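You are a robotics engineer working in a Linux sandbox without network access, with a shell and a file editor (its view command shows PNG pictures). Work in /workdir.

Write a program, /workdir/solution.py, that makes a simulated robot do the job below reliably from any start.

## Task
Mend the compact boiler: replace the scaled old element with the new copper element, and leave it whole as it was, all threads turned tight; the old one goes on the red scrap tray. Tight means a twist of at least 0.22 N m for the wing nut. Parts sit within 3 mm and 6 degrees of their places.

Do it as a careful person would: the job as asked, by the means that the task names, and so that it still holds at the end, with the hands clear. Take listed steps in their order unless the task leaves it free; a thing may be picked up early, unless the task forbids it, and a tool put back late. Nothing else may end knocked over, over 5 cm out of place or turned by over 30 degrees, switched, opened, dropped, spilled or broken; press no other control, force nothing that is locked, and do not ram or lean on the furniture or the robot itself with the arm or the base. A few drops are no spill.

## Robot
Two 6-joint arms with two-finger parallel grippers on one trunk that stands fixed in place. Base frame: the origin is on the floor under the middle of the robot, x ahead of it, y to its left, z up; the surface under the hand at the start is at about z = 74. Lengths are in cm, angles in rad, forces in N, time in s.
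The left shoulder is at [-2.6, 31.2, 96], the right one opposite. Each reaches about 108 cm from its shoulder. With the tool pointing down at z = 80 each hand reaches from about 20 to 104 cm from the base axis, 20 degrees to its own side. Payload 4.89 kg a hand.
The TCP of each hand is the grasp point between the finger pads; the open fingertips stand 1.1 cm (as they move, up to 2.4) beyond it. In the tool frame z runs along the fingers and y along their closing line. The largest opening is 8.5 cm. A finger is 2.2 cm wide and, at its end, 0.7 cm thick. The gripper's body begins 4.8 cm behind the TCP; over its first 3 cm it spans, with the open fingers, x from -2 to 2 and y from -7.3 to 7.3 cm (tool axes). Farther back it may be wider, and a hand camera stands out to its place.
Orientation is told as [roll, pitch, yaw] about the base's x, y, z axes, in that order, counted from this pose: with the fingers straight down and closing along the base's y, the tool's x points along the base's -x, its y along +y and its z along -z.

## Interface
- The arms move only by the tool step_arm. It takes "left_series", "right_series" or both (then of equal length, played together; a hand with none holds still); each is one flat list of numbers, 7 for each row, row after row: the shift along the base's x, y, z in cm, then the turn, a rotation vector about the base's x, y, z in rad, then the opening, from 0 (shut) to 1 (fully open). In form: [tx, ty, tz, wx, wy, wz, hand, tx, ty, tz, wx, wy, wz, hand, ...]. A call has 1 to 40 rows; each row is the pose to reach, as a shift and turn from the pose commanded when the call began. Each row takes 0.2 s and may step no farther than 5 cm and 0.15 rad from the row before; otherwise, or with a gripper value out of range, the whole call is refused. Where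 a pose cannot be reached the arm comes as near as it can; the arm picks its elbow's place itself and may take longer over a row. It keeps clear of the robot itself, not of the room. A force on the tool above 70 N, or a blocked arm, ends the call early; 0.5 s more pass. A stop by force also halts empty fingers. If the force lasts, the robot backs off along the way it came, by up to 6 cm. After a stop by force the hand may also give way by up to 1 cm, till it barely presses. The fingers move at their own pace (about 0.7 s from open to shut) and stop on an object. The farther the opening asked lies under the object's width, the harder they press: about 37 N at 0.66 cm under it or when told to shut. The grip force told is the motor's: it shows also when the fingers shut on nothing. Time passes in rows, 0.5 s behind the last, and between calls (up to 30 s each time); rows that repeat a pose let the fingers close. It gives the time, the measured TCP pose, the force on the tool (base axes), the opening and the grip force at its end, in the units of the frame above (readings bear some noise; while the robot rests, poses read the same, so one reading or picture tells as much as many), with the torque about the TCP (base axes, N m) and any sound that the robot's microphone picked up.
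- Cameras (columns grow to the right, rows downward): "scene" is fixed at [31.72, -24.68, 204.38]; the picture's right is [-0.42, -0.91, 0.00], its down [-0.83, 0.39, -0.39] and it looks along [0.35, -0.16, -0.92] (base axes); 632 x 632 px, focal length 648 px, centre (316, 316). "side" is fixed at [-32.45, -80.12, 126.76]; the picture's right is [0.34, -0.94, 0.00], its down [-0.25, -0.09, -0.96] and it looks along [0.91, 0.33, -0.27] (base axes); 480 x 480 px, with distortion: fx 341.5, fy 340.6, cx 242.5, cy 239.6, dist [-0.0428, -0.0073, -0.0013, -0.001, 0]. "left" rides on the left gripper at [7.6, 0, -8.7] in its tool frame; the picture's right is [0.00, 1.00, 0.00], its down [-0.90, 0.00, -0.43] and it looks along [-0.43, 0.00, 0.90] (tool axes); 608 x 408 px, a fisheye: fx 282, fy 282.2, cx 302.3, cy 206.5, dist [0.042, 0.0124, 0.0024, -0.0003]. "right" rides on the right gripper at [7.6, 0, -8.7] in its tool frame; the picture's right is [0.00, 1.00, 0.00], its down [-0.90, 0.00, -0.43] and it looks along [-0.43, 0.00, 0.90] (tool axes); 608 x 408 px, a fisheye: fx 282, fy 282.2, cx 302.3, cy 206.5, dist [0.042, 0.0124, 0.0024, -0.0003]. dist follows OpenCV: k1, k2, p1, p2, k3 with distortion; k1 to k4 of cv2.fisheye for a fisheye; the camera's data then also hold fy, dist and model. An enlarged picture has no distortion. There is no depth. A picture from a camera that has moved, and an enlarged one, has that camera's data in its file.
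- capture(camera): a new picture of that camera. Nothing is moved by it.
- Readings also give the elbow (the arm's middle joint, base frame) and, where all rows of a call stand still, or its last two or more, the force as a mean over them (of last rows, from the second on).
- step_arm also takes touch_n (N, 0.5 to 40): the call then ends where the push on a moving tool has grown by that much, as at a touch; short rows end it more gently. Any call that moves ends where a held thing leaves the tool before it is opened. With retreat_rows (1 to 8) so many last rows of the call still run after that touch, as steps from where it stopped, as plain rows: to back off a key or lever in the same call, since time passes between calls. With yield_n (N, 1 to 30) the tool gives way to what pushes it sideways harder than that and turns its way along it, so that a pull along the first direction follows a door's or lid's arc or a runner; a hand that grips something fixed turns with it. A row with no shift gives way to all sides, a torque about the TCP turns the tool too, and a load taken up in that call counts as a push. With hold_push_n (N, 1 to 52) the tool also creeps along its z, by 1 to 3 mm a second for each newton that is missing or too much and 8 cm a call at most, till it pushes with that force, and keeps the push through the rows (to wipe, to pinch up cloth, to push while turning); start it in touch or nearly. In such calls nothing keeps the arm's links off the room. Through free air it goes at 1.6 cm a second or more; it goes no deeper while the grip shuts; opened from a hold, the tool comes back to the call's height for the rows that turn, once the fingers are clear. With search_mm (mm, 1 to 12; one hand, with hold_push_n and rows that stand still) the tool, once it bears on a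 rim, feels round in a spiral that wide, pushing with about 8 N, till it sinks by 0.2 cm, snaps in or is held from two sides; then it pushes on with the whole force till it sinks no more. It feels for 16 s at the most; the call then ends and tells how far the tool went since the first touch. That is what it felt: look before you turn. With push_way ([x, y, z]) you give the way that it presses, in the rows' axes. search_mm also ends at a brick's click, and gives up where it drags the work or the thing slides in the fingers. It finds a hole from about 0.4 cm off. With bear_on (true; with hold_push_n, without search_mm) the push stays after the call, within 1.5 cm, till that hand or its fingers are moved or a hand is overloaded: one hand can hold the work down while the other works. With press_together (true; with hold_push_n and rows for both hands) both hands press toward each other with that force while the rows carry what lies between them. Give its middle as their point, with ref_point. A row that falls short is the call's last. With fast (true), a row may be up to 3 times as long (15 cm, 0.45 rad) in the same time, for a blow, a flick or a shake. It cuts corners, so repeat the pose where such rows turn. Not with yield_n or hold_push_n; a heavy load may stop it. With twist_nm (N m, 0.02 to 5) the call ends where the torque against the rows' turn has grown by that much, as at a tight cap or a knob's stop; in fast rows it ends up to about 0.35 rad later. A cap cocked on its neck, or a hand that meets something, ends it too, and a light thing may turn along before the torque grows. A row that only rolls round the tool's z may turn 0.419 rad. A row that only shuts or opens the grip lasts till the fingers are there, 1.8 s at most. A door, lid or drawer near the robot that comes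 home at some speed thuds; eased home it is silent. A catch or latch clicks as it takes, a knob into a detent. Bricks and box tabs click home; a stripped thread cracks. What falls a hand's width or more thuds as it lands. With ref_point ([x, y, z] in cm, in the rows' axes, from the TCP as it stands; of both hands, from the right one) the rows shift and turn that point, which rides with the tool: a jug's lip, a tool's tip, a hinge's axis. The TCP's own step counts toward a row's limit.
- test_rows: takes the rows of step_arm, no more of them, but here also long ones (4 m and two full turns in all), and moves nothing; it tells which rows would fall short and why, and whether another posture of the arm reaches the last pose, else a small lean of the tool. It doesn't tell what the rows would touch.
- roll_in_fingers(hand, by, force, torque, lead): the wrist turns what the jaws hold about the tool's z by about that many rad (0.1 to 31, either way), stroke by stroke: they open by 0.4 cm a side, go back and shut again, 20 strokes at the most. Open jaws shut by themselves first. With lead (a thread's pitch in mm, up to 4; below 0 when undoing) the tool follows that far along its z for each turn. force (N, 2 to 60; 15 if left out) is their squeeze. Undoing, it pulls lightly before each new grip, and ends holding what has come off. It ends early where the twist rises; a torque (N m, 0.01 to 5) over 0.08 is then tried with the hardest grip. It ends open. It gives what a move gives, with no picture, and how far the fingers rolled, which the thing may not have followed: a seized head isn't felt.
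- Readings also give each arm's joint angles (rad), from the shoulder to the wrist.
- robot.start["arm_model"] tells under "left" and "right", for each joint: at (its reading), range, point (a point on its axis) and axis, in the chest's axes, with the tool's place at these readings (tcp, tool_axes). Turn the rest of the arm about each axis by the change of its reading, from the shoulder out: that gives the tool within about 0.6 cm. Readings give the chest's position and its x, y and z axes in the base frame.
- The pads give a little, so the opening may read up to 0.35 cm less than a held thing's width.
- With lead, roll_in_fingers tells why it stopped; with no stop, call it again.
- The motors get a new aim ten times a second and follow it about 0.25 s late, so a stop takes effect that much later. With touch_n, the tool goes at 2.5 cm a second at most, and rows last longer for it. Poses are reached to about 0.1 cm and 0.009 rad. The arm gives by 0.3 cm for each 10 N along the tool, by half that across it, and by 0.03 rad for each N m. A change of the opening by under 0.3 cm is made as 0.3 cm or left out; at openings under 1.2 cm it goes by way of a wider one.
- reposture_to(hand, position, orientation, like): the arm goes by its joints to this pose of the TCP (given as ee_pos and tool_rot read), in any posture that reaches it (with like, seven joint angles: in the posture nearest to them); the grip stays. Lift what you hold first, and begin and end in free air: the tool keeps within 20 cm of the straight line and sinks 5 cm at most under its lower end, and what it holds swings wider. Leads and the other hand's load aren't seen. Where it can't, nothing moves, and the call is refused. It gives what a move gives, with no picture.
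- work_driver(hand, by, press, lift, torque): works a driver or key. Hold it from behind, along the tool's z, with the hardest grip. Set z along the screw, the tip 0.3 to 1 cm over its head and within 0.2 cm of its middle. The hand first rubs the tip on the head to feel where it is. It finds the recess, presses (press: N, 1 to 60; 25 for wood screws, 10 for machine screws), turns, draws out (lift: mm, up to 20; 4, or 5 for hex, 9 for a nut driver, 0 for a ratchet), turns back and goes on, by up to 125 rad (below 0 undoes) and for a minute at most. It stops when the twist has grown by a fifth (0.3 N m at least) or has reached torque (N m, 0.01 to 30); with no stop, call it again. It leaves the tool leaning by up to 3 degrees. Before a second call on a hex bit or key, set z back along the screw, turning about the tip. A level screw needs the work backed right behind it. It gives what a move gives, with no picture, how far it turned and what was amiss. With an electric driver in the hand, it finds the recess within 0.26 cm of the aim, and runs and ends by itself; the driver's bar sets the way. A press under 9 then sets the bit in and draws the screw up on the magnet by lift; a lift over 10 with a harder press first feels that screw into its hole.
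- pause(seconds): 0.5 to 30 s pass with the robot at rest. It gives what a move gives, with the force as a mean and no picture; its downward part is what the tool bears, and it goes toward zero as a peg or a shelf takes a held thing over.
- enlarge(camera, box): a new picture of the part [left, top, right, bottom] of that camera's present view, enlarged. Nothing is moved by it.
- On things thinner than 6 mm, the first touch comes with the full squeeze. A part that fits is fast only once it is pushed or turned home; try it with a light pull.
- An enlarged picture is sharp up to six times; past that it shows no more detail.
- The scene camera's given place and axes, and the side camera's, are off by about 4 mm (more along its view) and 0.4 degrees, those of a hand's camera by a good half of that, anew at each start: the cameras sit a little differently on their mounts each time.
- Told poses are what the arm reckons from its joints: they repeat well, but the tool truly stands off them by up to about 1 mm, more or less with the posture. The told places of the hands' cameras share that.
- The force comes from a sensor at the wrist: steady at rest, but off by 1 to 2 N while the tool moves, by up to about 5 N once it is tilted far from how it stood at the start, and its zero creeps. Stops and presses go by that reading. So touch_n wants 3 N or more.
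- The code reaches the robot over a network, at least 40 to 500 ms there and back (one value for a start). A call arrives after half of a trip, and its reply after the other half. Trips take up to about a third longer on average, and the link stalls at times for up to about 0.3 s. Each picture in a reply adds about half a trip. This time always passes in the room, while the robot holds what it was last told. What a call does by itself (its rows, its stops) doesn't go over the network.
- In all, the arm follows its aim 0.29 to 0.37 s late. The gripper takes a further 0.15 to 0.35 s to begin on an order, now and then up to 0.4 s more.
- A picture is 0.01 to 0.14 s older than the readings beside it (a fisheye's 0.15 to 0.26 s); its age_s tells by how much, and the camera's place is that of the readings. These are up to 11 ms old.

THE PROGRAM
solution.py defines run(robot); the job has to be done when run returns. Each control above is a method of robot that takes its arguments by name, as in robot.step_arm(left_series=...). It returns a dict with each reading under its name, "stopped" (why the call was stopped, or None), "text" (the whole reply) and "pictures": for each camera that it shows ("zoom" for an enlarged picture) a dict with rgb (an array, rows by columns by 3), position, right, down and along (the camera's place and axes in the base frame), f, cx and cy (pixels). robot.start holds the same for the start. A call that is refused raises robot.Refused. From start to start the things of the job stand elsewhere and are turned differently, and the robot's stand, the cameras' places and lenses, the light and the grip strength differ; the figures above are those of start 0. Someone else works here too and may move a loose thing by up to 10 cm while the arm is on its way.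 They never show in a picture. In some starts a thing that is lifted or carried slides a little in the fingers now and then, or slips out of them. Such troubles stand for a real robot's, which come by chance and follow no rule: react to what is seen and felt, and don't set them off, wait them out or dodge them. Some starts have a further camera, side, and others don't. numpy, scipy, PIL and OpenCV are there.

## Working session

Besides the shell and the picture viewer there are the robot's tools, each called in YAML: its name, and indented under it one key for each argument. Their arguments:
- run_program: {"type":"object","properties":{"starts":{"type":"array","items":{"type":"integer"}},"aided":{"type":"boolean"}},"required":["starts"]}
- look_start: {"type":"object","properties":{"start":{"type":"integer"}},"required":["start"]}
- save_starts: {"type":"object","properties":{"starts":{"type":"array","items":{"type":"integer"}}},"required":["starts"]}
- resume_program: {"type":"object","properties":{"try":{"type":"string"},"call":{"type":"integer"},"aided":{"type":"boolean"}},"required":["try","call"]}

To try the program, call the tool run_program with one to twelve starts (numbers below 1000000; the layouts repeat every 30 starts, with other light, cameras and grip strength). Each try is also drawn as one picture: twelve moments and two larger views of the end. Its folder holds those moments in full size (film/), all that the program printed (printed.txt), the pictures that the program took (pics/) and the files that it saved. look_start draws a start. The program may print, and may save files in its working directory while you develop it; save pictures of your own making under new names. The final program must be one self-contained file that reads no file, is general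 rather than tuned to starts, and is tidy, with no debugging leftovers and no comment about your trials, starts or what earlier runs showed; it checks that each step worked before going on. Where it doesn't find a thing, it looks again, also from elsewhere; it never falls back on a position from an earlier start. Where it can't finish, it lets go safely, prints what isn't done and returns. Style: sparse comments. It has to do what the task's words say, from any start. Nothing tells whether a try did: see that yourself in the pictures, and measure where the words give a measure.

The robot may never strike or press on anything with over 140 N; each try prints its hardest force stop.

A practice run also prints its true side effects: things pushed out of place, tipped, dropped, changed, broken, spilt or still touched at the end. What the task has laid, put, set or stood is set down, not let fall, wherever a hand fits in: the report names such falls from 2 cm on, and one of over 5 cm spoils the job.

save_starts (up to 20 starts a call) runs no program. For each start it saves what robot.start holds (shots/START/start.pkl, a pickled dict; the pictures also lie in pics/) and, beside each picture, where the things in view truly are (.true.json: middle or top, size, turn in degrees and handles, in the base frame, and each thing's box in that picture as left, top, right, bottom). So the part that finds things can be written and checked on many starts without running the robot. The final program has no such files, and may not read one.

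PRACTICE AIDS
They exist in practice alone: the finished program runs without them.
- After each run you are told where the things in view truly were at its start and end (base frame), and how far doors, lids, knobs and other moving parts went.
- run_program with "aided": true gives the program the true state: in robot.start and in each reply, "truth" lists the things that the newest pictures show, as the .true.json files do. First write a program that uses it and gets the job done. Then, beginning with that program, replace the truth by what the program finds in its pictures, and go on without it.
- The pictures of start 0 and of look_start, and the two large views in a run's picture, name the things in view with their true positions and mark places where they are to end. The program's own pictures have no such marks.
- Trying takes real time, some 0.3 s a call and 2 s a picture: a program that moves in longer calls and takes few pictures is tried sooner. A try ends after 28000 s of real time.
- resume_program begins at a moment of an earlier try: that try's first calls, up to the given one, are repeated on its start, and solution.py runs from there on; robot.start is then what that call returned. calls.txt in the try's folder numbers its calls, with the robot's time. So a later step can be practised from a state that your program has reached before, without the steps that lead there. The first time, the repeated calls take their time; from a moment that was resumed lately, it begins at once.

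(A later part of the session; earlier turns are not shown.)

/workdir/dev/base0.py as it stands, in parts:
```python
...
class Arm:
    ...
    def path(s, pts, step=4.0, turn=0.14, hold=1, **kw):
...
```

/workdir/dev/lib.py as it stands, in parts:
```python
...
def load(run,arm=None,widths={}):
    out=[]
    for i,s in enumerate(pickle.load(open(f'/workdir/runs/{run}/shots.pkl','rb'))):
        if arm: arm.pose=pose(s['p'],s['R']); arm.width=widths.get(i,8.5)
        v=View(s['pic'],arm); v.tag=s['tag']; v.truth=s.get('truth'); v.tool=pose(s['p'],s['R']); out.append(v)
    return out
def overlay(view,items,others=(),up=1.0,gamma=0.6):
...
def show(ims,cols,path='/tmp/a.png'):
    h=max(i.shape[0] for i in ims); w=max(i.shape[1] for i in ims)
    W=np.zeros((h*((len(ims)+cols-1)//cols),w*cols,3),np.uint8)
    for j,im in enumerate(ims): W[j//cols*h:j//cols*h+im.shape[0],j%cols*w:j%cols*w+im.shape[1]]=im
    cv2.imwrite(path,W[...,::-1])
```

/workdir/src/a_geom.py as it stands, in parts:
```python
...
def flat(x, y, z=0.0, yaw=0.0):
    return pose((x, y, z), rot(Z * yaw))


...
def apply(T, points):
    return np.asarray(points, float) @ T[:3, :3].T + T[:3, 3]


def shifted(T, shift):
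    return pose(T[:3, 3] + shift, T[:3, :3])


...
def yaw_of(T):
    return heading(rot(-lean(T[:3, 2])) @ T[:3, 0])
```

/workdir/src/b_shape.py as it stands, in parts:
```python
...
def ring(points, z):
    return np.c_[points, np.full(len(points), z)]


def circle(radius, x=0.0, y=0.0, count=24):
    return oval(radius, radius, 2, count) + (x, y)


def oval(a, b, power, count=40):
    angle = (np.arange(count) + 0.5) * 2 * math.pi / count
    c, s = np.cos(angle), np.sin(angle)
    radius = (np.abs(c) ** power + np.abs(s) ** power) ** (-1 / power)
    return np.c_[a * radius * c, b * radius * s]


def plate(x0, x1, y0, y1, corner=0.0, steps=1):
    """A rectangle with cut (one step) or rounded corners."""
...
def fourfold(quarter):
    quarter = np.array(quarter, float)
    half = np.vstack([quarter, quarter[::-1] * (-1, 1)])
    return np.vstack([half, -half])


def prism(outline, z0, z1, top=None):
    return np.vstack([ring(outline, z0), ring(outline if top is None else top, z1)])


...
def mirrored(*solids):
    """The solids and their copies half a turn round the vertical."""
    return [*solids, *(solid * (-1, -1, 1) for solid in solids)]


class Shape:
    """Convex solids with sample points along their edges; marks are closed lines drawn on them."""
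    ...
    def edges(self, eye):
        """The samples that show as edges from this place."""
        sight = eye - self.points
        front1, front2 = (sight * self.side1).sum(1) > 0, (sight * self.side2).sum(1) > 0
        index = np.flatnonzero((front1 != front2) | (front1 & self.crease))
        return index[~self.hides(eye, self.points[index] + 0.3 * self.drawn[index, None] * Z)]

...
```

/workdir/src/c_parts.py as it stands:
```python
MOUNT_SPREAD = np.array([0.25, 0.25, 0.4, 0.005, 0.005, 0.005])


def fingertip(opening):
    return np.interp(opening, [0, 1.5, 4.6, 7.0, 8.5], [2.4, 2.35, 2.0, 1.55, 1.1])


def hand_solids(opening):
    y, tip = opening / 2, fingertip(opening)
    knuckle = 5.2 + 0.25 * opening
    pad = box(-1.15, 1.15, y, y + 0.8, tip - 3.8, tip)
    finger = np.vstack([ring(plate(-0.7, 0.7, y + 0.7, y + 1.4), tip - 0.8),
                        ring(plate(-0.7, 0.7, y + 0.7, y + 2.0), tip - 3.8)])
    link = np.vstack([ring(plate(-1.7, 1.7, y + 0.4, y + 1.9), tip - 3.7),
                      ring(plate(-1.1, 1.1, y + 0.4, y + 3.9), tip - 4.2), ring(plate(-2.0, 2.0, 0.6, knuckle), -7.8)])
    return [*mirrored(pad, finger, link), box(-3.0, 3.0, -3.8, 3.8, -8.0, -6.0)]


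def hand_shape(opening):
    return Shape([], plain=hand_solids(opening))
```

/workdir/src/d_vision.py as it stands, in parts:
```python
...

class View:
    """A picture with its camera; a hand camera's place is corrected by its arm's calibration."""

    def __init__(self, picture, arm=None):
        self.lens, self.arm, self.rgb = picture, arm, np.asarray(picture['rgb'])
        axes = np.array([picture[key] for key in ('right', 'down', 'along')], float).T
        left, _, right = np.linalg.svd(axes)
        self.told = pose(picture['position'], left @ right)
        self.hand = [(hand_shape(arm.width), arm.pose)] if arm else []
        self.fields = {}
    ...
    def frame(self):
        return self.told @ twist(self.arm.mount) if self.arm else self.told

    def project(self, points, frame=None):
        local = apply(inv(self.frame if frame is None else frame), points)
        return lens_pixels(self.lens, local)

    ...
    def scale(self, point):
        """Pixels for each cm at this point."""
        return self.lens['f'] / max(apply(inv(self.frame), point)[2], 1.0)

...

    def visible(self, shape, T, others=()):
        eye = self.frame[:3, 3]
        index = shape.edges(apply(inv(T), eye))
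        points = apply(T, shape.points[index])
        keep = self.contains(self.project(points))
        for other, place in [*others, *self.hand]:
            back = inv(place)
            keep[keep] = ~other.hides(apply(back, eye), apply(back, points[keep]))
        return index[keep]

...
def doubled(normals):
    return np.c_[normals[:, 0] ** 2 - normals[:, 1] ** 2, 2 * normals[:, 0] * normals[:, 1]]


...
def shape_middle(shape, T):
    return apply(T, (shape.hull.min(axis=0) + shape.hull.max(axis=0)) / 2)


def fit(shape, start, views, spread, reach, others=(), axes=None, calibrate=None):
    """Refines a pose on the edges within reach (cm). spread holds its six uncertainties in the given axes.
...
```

View /tmp/a.png

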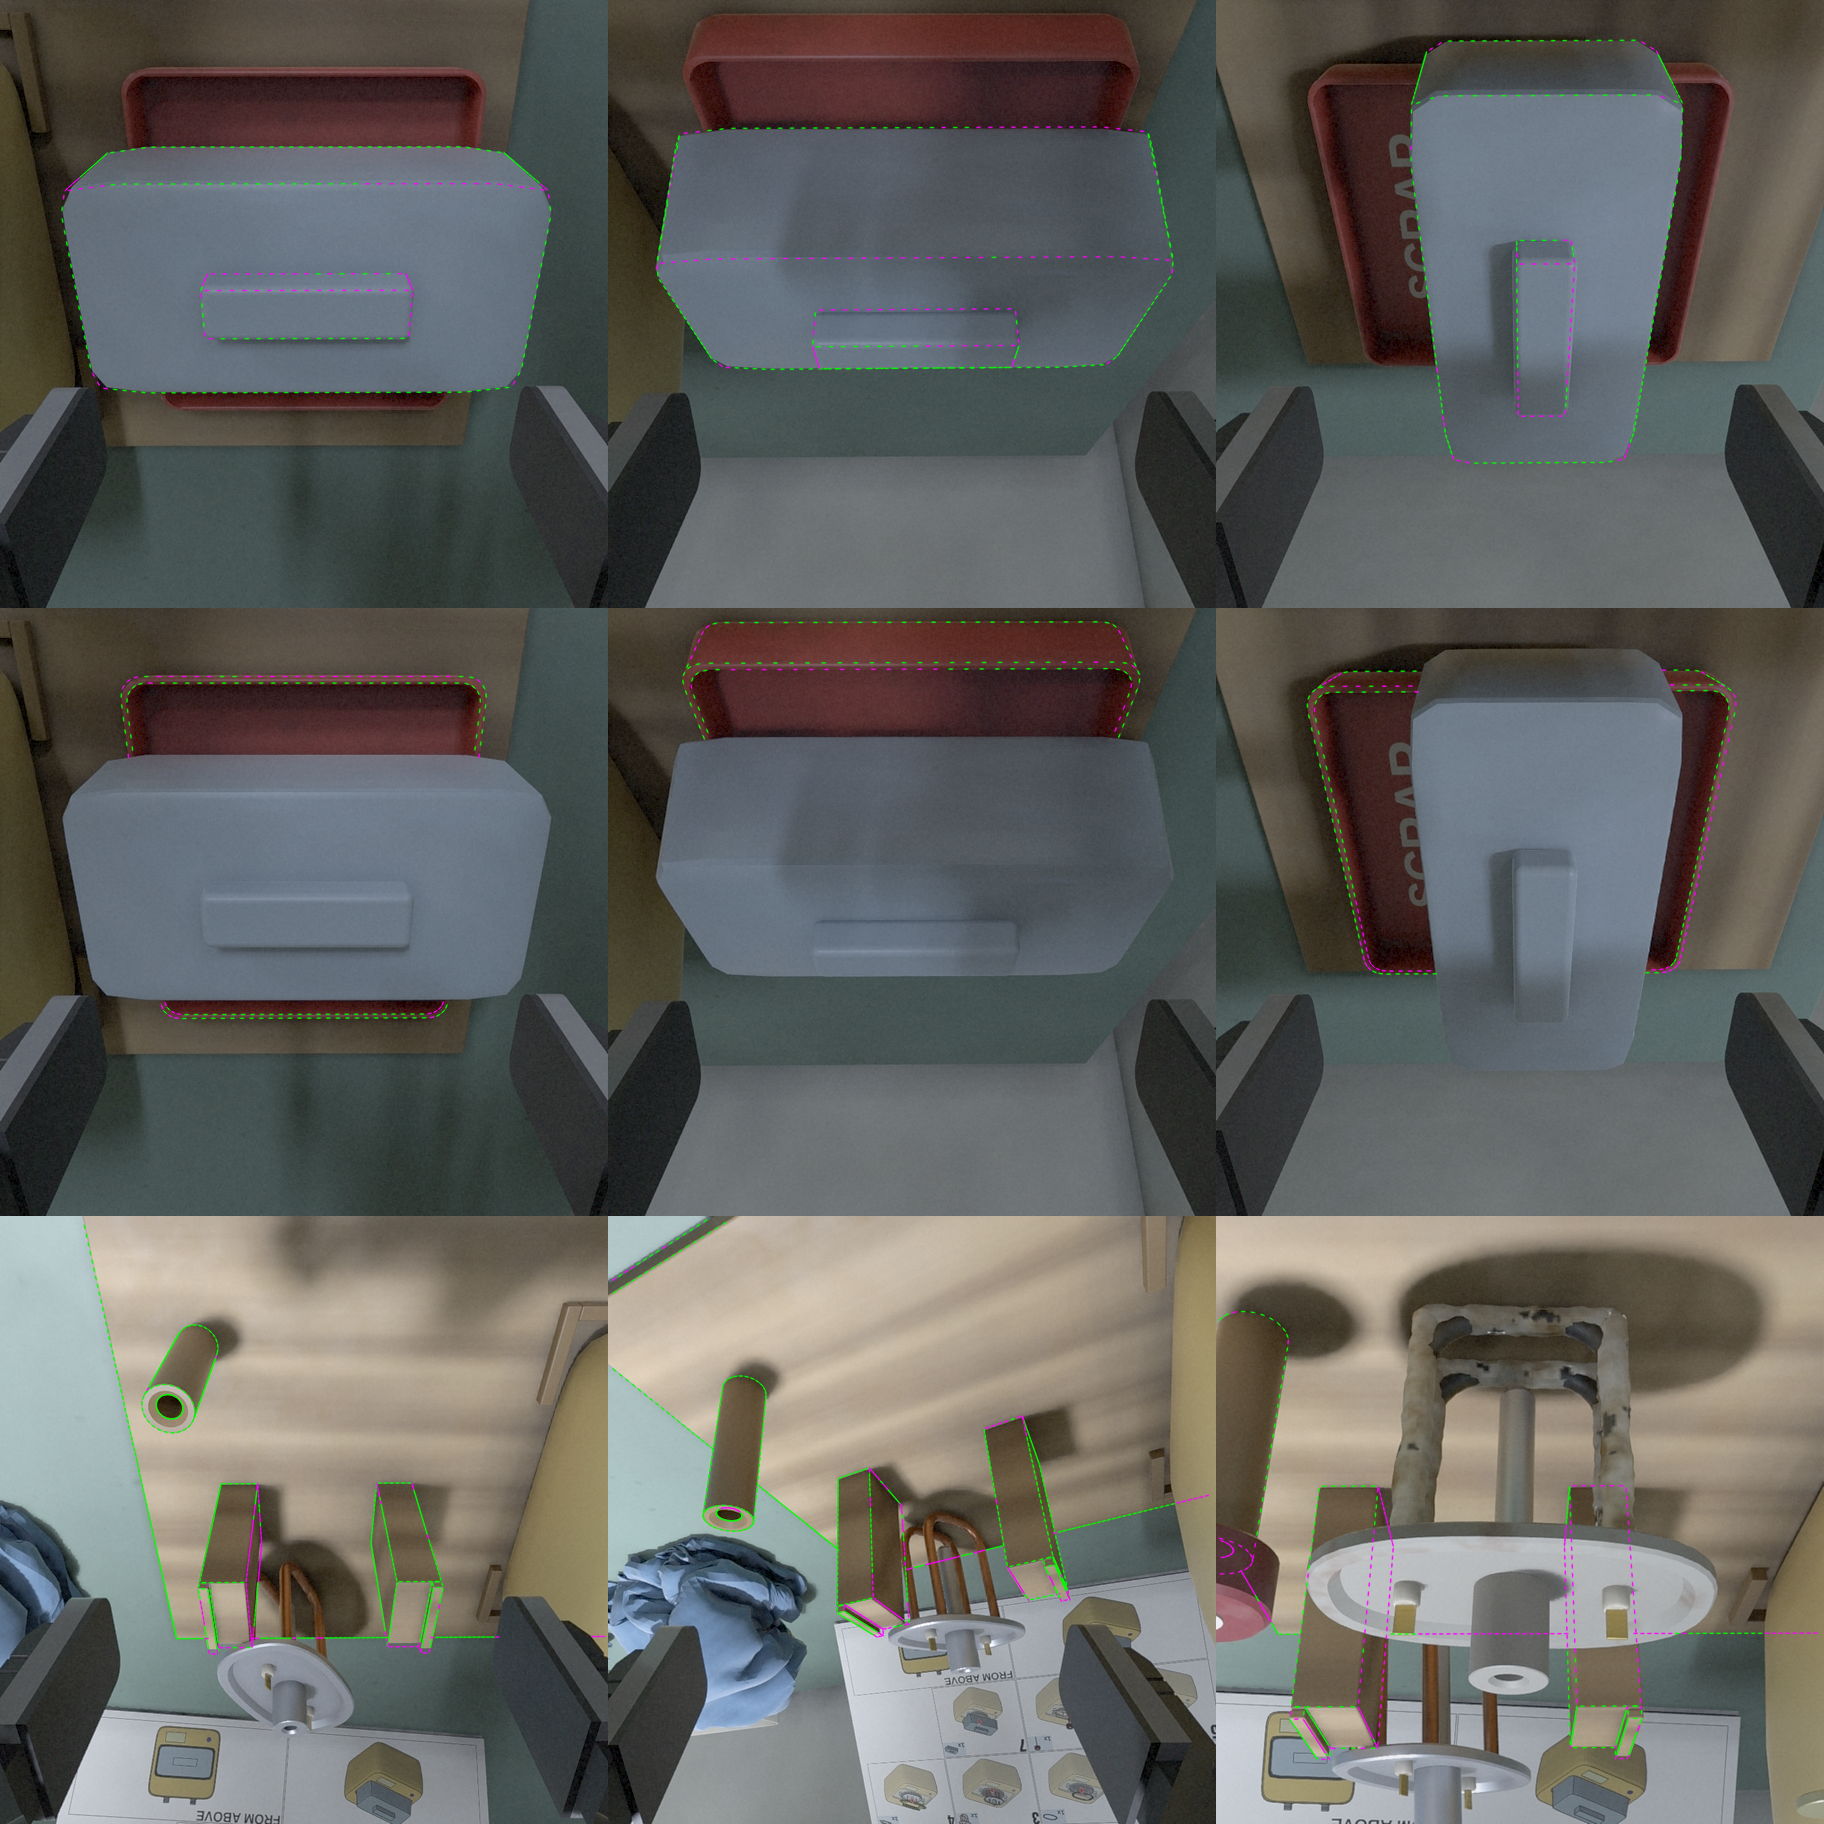

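```bash
cd /workdir; python3 - <<'E'
s=open('src/c_parts.py').read()
s=s.replace("MOUNT_SPREAD = np.array([0.25, 0.25, 0.4, 0.005, 0.005, 0.005])\n",'''# The boiler, the board and the table have their origin on the floor under the element, x away from the robot.
TABLE_TOP, BOARD_TOP, BOILER_TOP = 74.0, 75.2, 90.2
STUD, TUBE = 7.8, np.array([-10.2, -33.1, 83.6])
BOARD_SOLIDS = [box(-17.7, 15.3, -38, 38, TABLE_TOP, BOARD_TOP), prism(circle(1.2, *TUBE[:2]), BOARD_TOP, TUBE[2]),
                box(-0.7, 4.7, -32.6, -30.1, BOARD_TOP, 84.9), box(-0.7, 4.7, -22.0, -19.5, BOARD_TOP, 84.9)]
CASE = np.vstack([prism(plate(-13.0, 12.4, -12.4, 12.4, 3.6, 5), 75.8, 89.4, plate(-12.8, 12.2, -12.2, 12.2, 3.5, 5))])
CASE_TOP = ring(plate(-12.25, 11.65, -11.6, 11.6, 3.0, 5), BOILER_TOP)
CASE_MARKS = [ring(plate(-10.62, -6.96, -8.78, -3.97), BOILER_TOP), ring(circle(0.8, -8.75, 8.0), BOILER_TOP + 0.05)]
COVER_SOLIDS = [prism(fourfold([(5.42, 8.05), (5.1, 10.17), (4.27, 10.62)]), 0, 6.6,
                      fourfold([(5.1, 7.75), (4.8, 9.93), (3.87, 10.26)])), box(-1.2, 1.2, -4.35, 4.35, 6.6, 8.35)]
TRAY_SOLID = prism(plate(-9.6, 9.6, -8.7, 8.7, 1.0, 4), 0, 3.0, plate(-10, 10, -9, 9, 1.1, 4))

ROOM = Shape([], plain=[box(-23.5, 55, -125, 49, 70, TABLE_TOP), box(-150, 60, 50, 60, 0, 200),
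                        box(21, 45, -60, -5, TABLE_TOP, 106), box(-3, 25, -75, -44, TABLE_TOP, 84),
                        box(-22, 18, -115, -70, TABLE_TOP, 79)])
BOARD = Shape(BOARD_SOLIDS, [ring(circle(0.6, *TUBE[:2]), TUBE[2] - 0.25)], 0.5,
              plain=[box(-0.7, 4.7, -32.6, -32.1, 84.9, 85.5), box(-0.7, 4.7, -20.0, -19.5, 84.9, 85.5)])
BOILER = Shape([prism(oval(4.17, 6.35, 2.6), 89.4, 90.68),
                *mirrored(prism(circle(0.89, 0, STUD), 89.4, 90.8),
                          np.vstack([prism(circle(0.39, 0, STUD), 90.8, 92.43), ring(circle(0.3, 0, STUD), 92.6)]))],
               [ring(fourfold([(5.81, 8.44), (5.48, 10.36), (4.5, 11.0)]), BOILER_TOP), *CASE_MARKS], 0.3,
               plain=[CASE, box(-12.2, -5.9, -11.5, 11.5, 89.4, BOILER_TOP), box(5.9, 11.6, -11.5, 11.5, 89.4, BOILER_TOP)])
SHUT_SOLIDS = [np.vstack([CASE, CASE_TOP]), *(solid + 89.4 * Z for solid in COVER_SOLIDS)]
SHUT_BOILER = Shape(SHUT_SOLIDS, CASE_MARKS, 0.5)
BENCH = Shape([*SHUT_SOLIDS, *BOARD_SOLIDS, TRAY_SOLID + (0, 26.5, BOARD_TOP)], CASE_MARKS, 1.0)
TRAY = Shape([TRAY_SOLID], [ring(plate(-9.7, 9.7, -8.7, 8.7, 1.0, 4), 3.0)], 0.6)
TRAY_WALLS = Shape([], plain=[box(-10, 10, -9, 9, 0, 0.4),
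                              *mirrored(box(9.4, 10, -9, 9, 0, 3), box(-10, 10, 8.4, 9, 0, 3))])
COVER = Shape(COVER_SOLIDS)
THERMOSTAT = Shape([np.vstack([prism(circle(2.0), 0, 1.76), ring(circle(1.8), 1.97)]), prism(circle(0.3), -7.9, 0)],
                   [ring(circle(0.72), 2.0)], 0.2)
WING = np.array([(x, y, z) for x in (-0.18, 0.18)
                 for y, z in [(0.55, 0.25), (1.66, 0.94), (1.79, 1.93), (1.31, 2.11), (0.55, 0.95)]])
NUT = Shape([prism(circle(0.78), 0, 1.04), *mirrored(WING)], [ring(circle(0.43), 1.04)], 0.12)
FRAME = Shape(mirrored(box(2.55, 2.8, -5.78, 5.78, 0, 1.38), box(2.0, 2.8, -5.78, 5.78, 0, 0.27),
                       box(-2.0, 2.0, 4.43, 5.78, 0, 0.27), box(-1.19, 1.19, 5.78, 7.04, 0, 0.27),
                       prism(circle(1.2, 0, STUD), 0, 0.27)), mirrored(ring(circle(0.48, 0, STUD), 0.27)), 0.3)
ELEMENT = Shape([prism(oval(3.6, 5.8, 2.6), 0, 0.5), prism(circle(1.1), 0.3, 3.0), prism(circle(0.58), -6.9, 0),
                 *mirrored(prism(circle(0.38, 1.35, 2.95), -7.8, 0), prism(circle(0.38, 1.35, -2.95), -7.8, 0),
                           rod((1.35, -1.9, -8.82), (1.35, 1.9, -8.82), 0.38),
                           prism(circle(0.38, 0, 3.0), 0.3, 0.8), box(-0.04, 0.04, 2.69, 3.31, 0.8, 1.66))],
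                [ring(oval(3.0, 5.2, 2.6), 0.6), ring(circle(0.41), 2.86)], 0.3)
''')
s=s.replace("CASE = np.vstack([prism(plate(-13.0, 12.4, -12.4, 12.4, 3.6, 5), 75.8, 89.4, plate(-12.8, 12.2, -12.2, 12.2, 3.5, 5))])","CASE = prism(plate(-13.0, 12.4, -12.4, 12.4, 3.6, 5), 75.8, 89.4, plate(-12.8, 12.2, -12.2, 12.2, 3.5, 5))")
open('src/c_parts.py','w').write(s)
s=open('src/d_vision.py').read()
s=s.replace("\nclass View:","\nMOUNT_SPREAD = np.array([0.25, 0.25, 0.4, 0.005, 0.005, 0.005])\n\n\nclass View:",1)
s+='''

def search(shape, stances, places, step, views, count):
    """The best few poses among all stances set at all places, which lie on a grid of that step."""
    scores = np.zeros((len(stances), len(places)))
    for view in views:
        distance = np.linalg.norm(places.mean(axis=0) - view.frame[:3, 3])
        tiles = np.unique(np.floor(places / (distance / 2.5)), axis=0, return_inverse=True)[1].ravel()
        for tile in range(tiles.max() + 1):
            members = np.flatnonzero(tiles == tile)
            middle = places[members].mean(axis=0)
            size = step * view.scale(shape_middle(shape, shifted(stances[0], middle)))
            level = int(np.clip(round(math.log2(max(size / 2.5, 1))), 0, 4))
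            field = view.field(level)
            field = field / (np.linalg.norm(field, axis=2, keepdims=True) + 2)
            field = cv2.GaussianBlur(field * view.free(level)[..., None], (0, 0), max(0.5, 0.25 * size / 2 ** level))
            for row, stance in enumerate(stances):
                index = shape.edges(apply(inv(shifted(stance, middle)), view.frame[:3, 3]))
                length = np.cumsum(shape.weights[index])
                index = index[np.searchsorted(length, (np.arange(120) + 0.5) / 120 * length[-1])]
                points = apply(stance, shape.points[index])
                normals = view.normals(points + middle, shape.ways[index] @ stance[:3, :3].T)[1]
                pixels = (view.project(points + places[members, None]) / 2 ** level).astype(np.float32)
                seen = (cv2.remap(field, pixels, None, cv2.INTER_LINEAR) * doubled(normals)).sum(axis=2)
                scores[row, members] += np.maximum(seen, -0.2).mean(axis=1)
    found = []
    for best in np.argsort(-scores, axis=None)[:60 * count]:
        row, column = divmod(best, len(places))
        T = shifted(stances[row], places[column])
        if len(found) < count and all(np.any(np.greater(gap(T, other), (2.5 * step, 0.3))) for other in found):
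            found.append(T)
    return found


def grid(middle, span, step):
    steps = [np.arange(-round(half / step), round(half / step) + 1) * step for half in np.broadcast_to(span, 2)]
    return np.array([(x, y, 0) for x in steps[0] for y in steps[1]]) + middle
'''
s=s.replace('''    def visible(self''','''    def free(self, level):
        """One where the hand does not cover the picture."""
        mask = np.ones(self.field(level).shape[:2], np.float32)
        for shape, T in self.hand:
            for corners in shape.corners:
                pixels = np.clip(self.project(apply(T, corners)) / 2 ** level, -4000, 4000).astype(np.int32)
                cv2.fillConvexPoly(mask, cv2.convexHull(pixels), 0)
        return cv2.erode(mask, None)

    def visible(self''')
open('src/d_vision.py','w').write(s)
E
cat > /tmp/t3.py <<'E'
import sys,json,time; sys.path.insert(0,'/workdir/dev')
from lib import *
def truthB(i):
    tt=[]
    for f in glob.glob(f'/workdir/shots/{i}/pics/*.true.json'): tt+=json.load(open(f))['things']
    c=[x for x in tt if x['name']=='service cover'][0]
    return flat(*c['centre'][:2],0,math.radians(c['yaw']+90))
if __name__=='__main__':
  ims=[]
  for i in range(15):
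    for kind in ('home','start'):
        f=f'/workdir/runs/011_start{i}/home.pkl'
        if kind=='home' and not os.path.exists(f): continue
        pics=pickle.load(open(f,'rb')) if kind=='home' else pickle.load(open(f'/workdir/shots/{i}/start.pkl','rb'))['pictures']
        v=View(pics['scene']); t=time.time()
        c=search(BENCH,[flat(0,0,0,a) for a in np.arange(-1.0,0.8,0.06)],grid((85,0,0),(24,54),1.5),1.5,[v],6)
        t1=time.time()-t
        res=sorted([fit(BENCH,T,[v],[2,2,0.4,0,0,0.06],2.0) for T in c],key=lambda r:-r[1])
        B=truthB(i); e=inv(B)@res[0][0]
        print(i,kind,e[:3,3].round(2),round(math.degrees(yaw_of(e)),1),[(round(r[1],2),round(gap(r[0],B)[0])) for r in res],round(t1,1),round(time.time()-t,1))
        if kind=='home': ims.append(overlay(v,[(BENCH,res[0][0])]))
  show(ims[:6],3)
E
python3 /tmp/t3.py | sed 's/np.float64//g'
```

```text
0 home [0.32 0.55 0.47] 0.4 [((0.67), 1), ((0.4), 2), ((0.38), 5), ((0.28), 25), ((0.25), 5), ((0.22), 8)] 0.8 1.1
0 start [0.32 0.56 0.46] 0.4 [((0.63), 1), ((0.4), 2), ((0.36), 6), ((0.26), 22), ((0.25), 5), ((0.24), 8)] 0.8 1.1
1 home [-0.17  0.16  0.17] 0.2 [((0.66), 0), ((0.36), 5), ((0.35), 3), ((0.33), 6), ((0.26), 6), ((0.16), 6)] 0.8 1.1
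1 start [-0.2   0.16  0.18] 0.2 [((0.53), 0), ((0.25), 5), ((0.25), 3), ((0.24), 6), ((0.15), 5), ((0.15), 5)] 0.8 1.1
2 home [ 0.08  0.72 -0.16] -0.5 [((0.68), 1), ((0.37), 3), ((0.36), 4), ((0.35), 5), ((0.28), 10), ((0.22), 7)] 0.7 1.0
2 start [ 0.08  0.73 -0.12] -0.5 [((0.67), 1), ((0.36), 3), ((0.36), 4), ((0.35), 5), ((0.29), 9), ((0.22), 9)] 0.8 1.0
3 home [ 0.4   0.32 -0.46] -0.6 [((0.68), 1), ((0.4), 5), ((0.35), 4), ((0.34), 11), ((0.3), 25), ((0.25), 5)] 0.8 1.0
3 start [ 0.42  0.33 -0.5 ] -0.5 [((0.65), 1), ((0.39), 5), ((0.33), 11), ((0.31), 25), ((0.24), 5), ((0.24), 6)] 0.8 1.0
4 home [ 0.92 -0.84  0.02] -0.0 [((0.63), 1), ((0.38), 6), ((0.34), 11), ((0.3), 26), ((0.28), 3), ((0.28), 6)] 0.7 1.0
4 start [ 0.91 -0.84  0.02] 0.0 [((0.63), 1), ((0.38), 6), ((0.3), 9), ((0.29), 26), ((0.27), 3), ((0.26), 6)] 0.7 1.0
5 home [ 0.65 -0.28 -0.71] -0.2 [((0.67), 1), ((0.37), 3), ((0.36), 5), ((0.32), 6), ((0.24), 6), ((0.23), 22)] 0.8 1.0
5 start [ 0.65 -0.29 -0.72] -0.2 [((0.67), 1), ((0.37), 3), ((0.36), 5), ((0.32), 6), ((0.24), 7), ((0.24), 6)] 0.7 1.0
6 start [ 0.51 -0.55 -0.82] -0.1 [((0.65), 1), ((0.38), 5), ((0.34), 4), ((0.3), 9), ((0.27), 24), ((0.26), 8)] 0.7 1.0
7 home [-0.09 -0.14 -0.23] 0.2 [((0.66), 0), ((0.42), 6), ((0.29), 24), ((0.26), 23), ((0.25), 25), ((0.22), 6)] 0.7 1.0
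7 start [-0.09 -0.14 -0.21] 0.1 [((0.64), 0), ((0.36), 6), ((0.27), 23), ((0.25), 23), ((0.25), 25), ((0.22), 6)] 0.7 1.0
8 start [-0.41 -0.26  0.33] 0.2 [((0.61), 1), ((0.32), 6), ((0.28), 5), ((0.27), 24), ((0.22), 20), ((0.21), 6)] 0.8 1.2
9 home [ 0.69 -0.69 -0.65] 0.0 [((0.62), 1), ((0.33), 3), ((0.33), 4), ((0.31), 5), ((0.22), 3), ((0.16), 8)] 0.8 1.1
9 start [ 0.67 -0.69 -0.62] 0.0 [((0.6), 1), ((0.33), 3), ((0.29), 5), ((0.23), 23), ((0.21), 19), ((0.17), 5)] 0.8 1.1
10 start [ 0.35  0.45 -0.74] 0.1 [((0.63), 1), ((0.4), 2), ((0.36), 5), ((0.33), 8), ((0.23), 7), ((0.13), 4)] 0.7 1.1
11 home [0.05 0.18 0.33] 0.0 [((0.63), 0), ((0.36), 3), ((0.34), 5), ((0.28), 5), ((0.19), 4), ((0.17), 6)] 0.8 1.1
11 start [0.03 0.18 0.35] 0.0 [((0.52), 0), ((0.28), 3), ((0.26), 5), ((0.17), 4), ((0.16), 5), ((0.16), 5)] 0.8 1.1
12 home [ 0.06 -0.63 -0.12] 0.1 [((0.68), 1), ((0.37), 5), ((0.35), 5), ((0.23), 6), ((0.23), 23), ((0.23), 24)] 0.7 1.0
12 start [ 0.06 -0.63 -0.13] 0.1 [((0.66), 1), ((0.36), 5), ((0.35), 5), ((0.25), 27), ((0.23), 6), ((0.23), 7)] 0.7 1.0
13 home [0.83 1.2  0.66] -0.3 [((0.62), 2), ((0.33), 5), ((0.32), 5), ((0.28), 10), ((0.27), 26), ((0.22), 8)] 0.7 1.0
13 start [0.87 1.22 0.59] -0.2 [((0.56), 2), ((0.3), 7), ((0.28), 5), ((0.27), 5), ((0.23), 8), ((0.19), 2)] 0.7 1.0
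14 home [-0.02 -0.43 -0.18] -0.2 [((0.63), 0), ((0.36), 4), ((0.29), 6), ((0.2), 26), ((0.18), 5), ((0.16), 5)] 0.8 1.1
14 start [-0.04 -0.43 -0.16] -0.2 [((0.46), 0), ((0.27), 4), ((0.17), 4), ((0.17), 5), ((0.14), 5), ((0.12), 6)] 0.8 1.1
```

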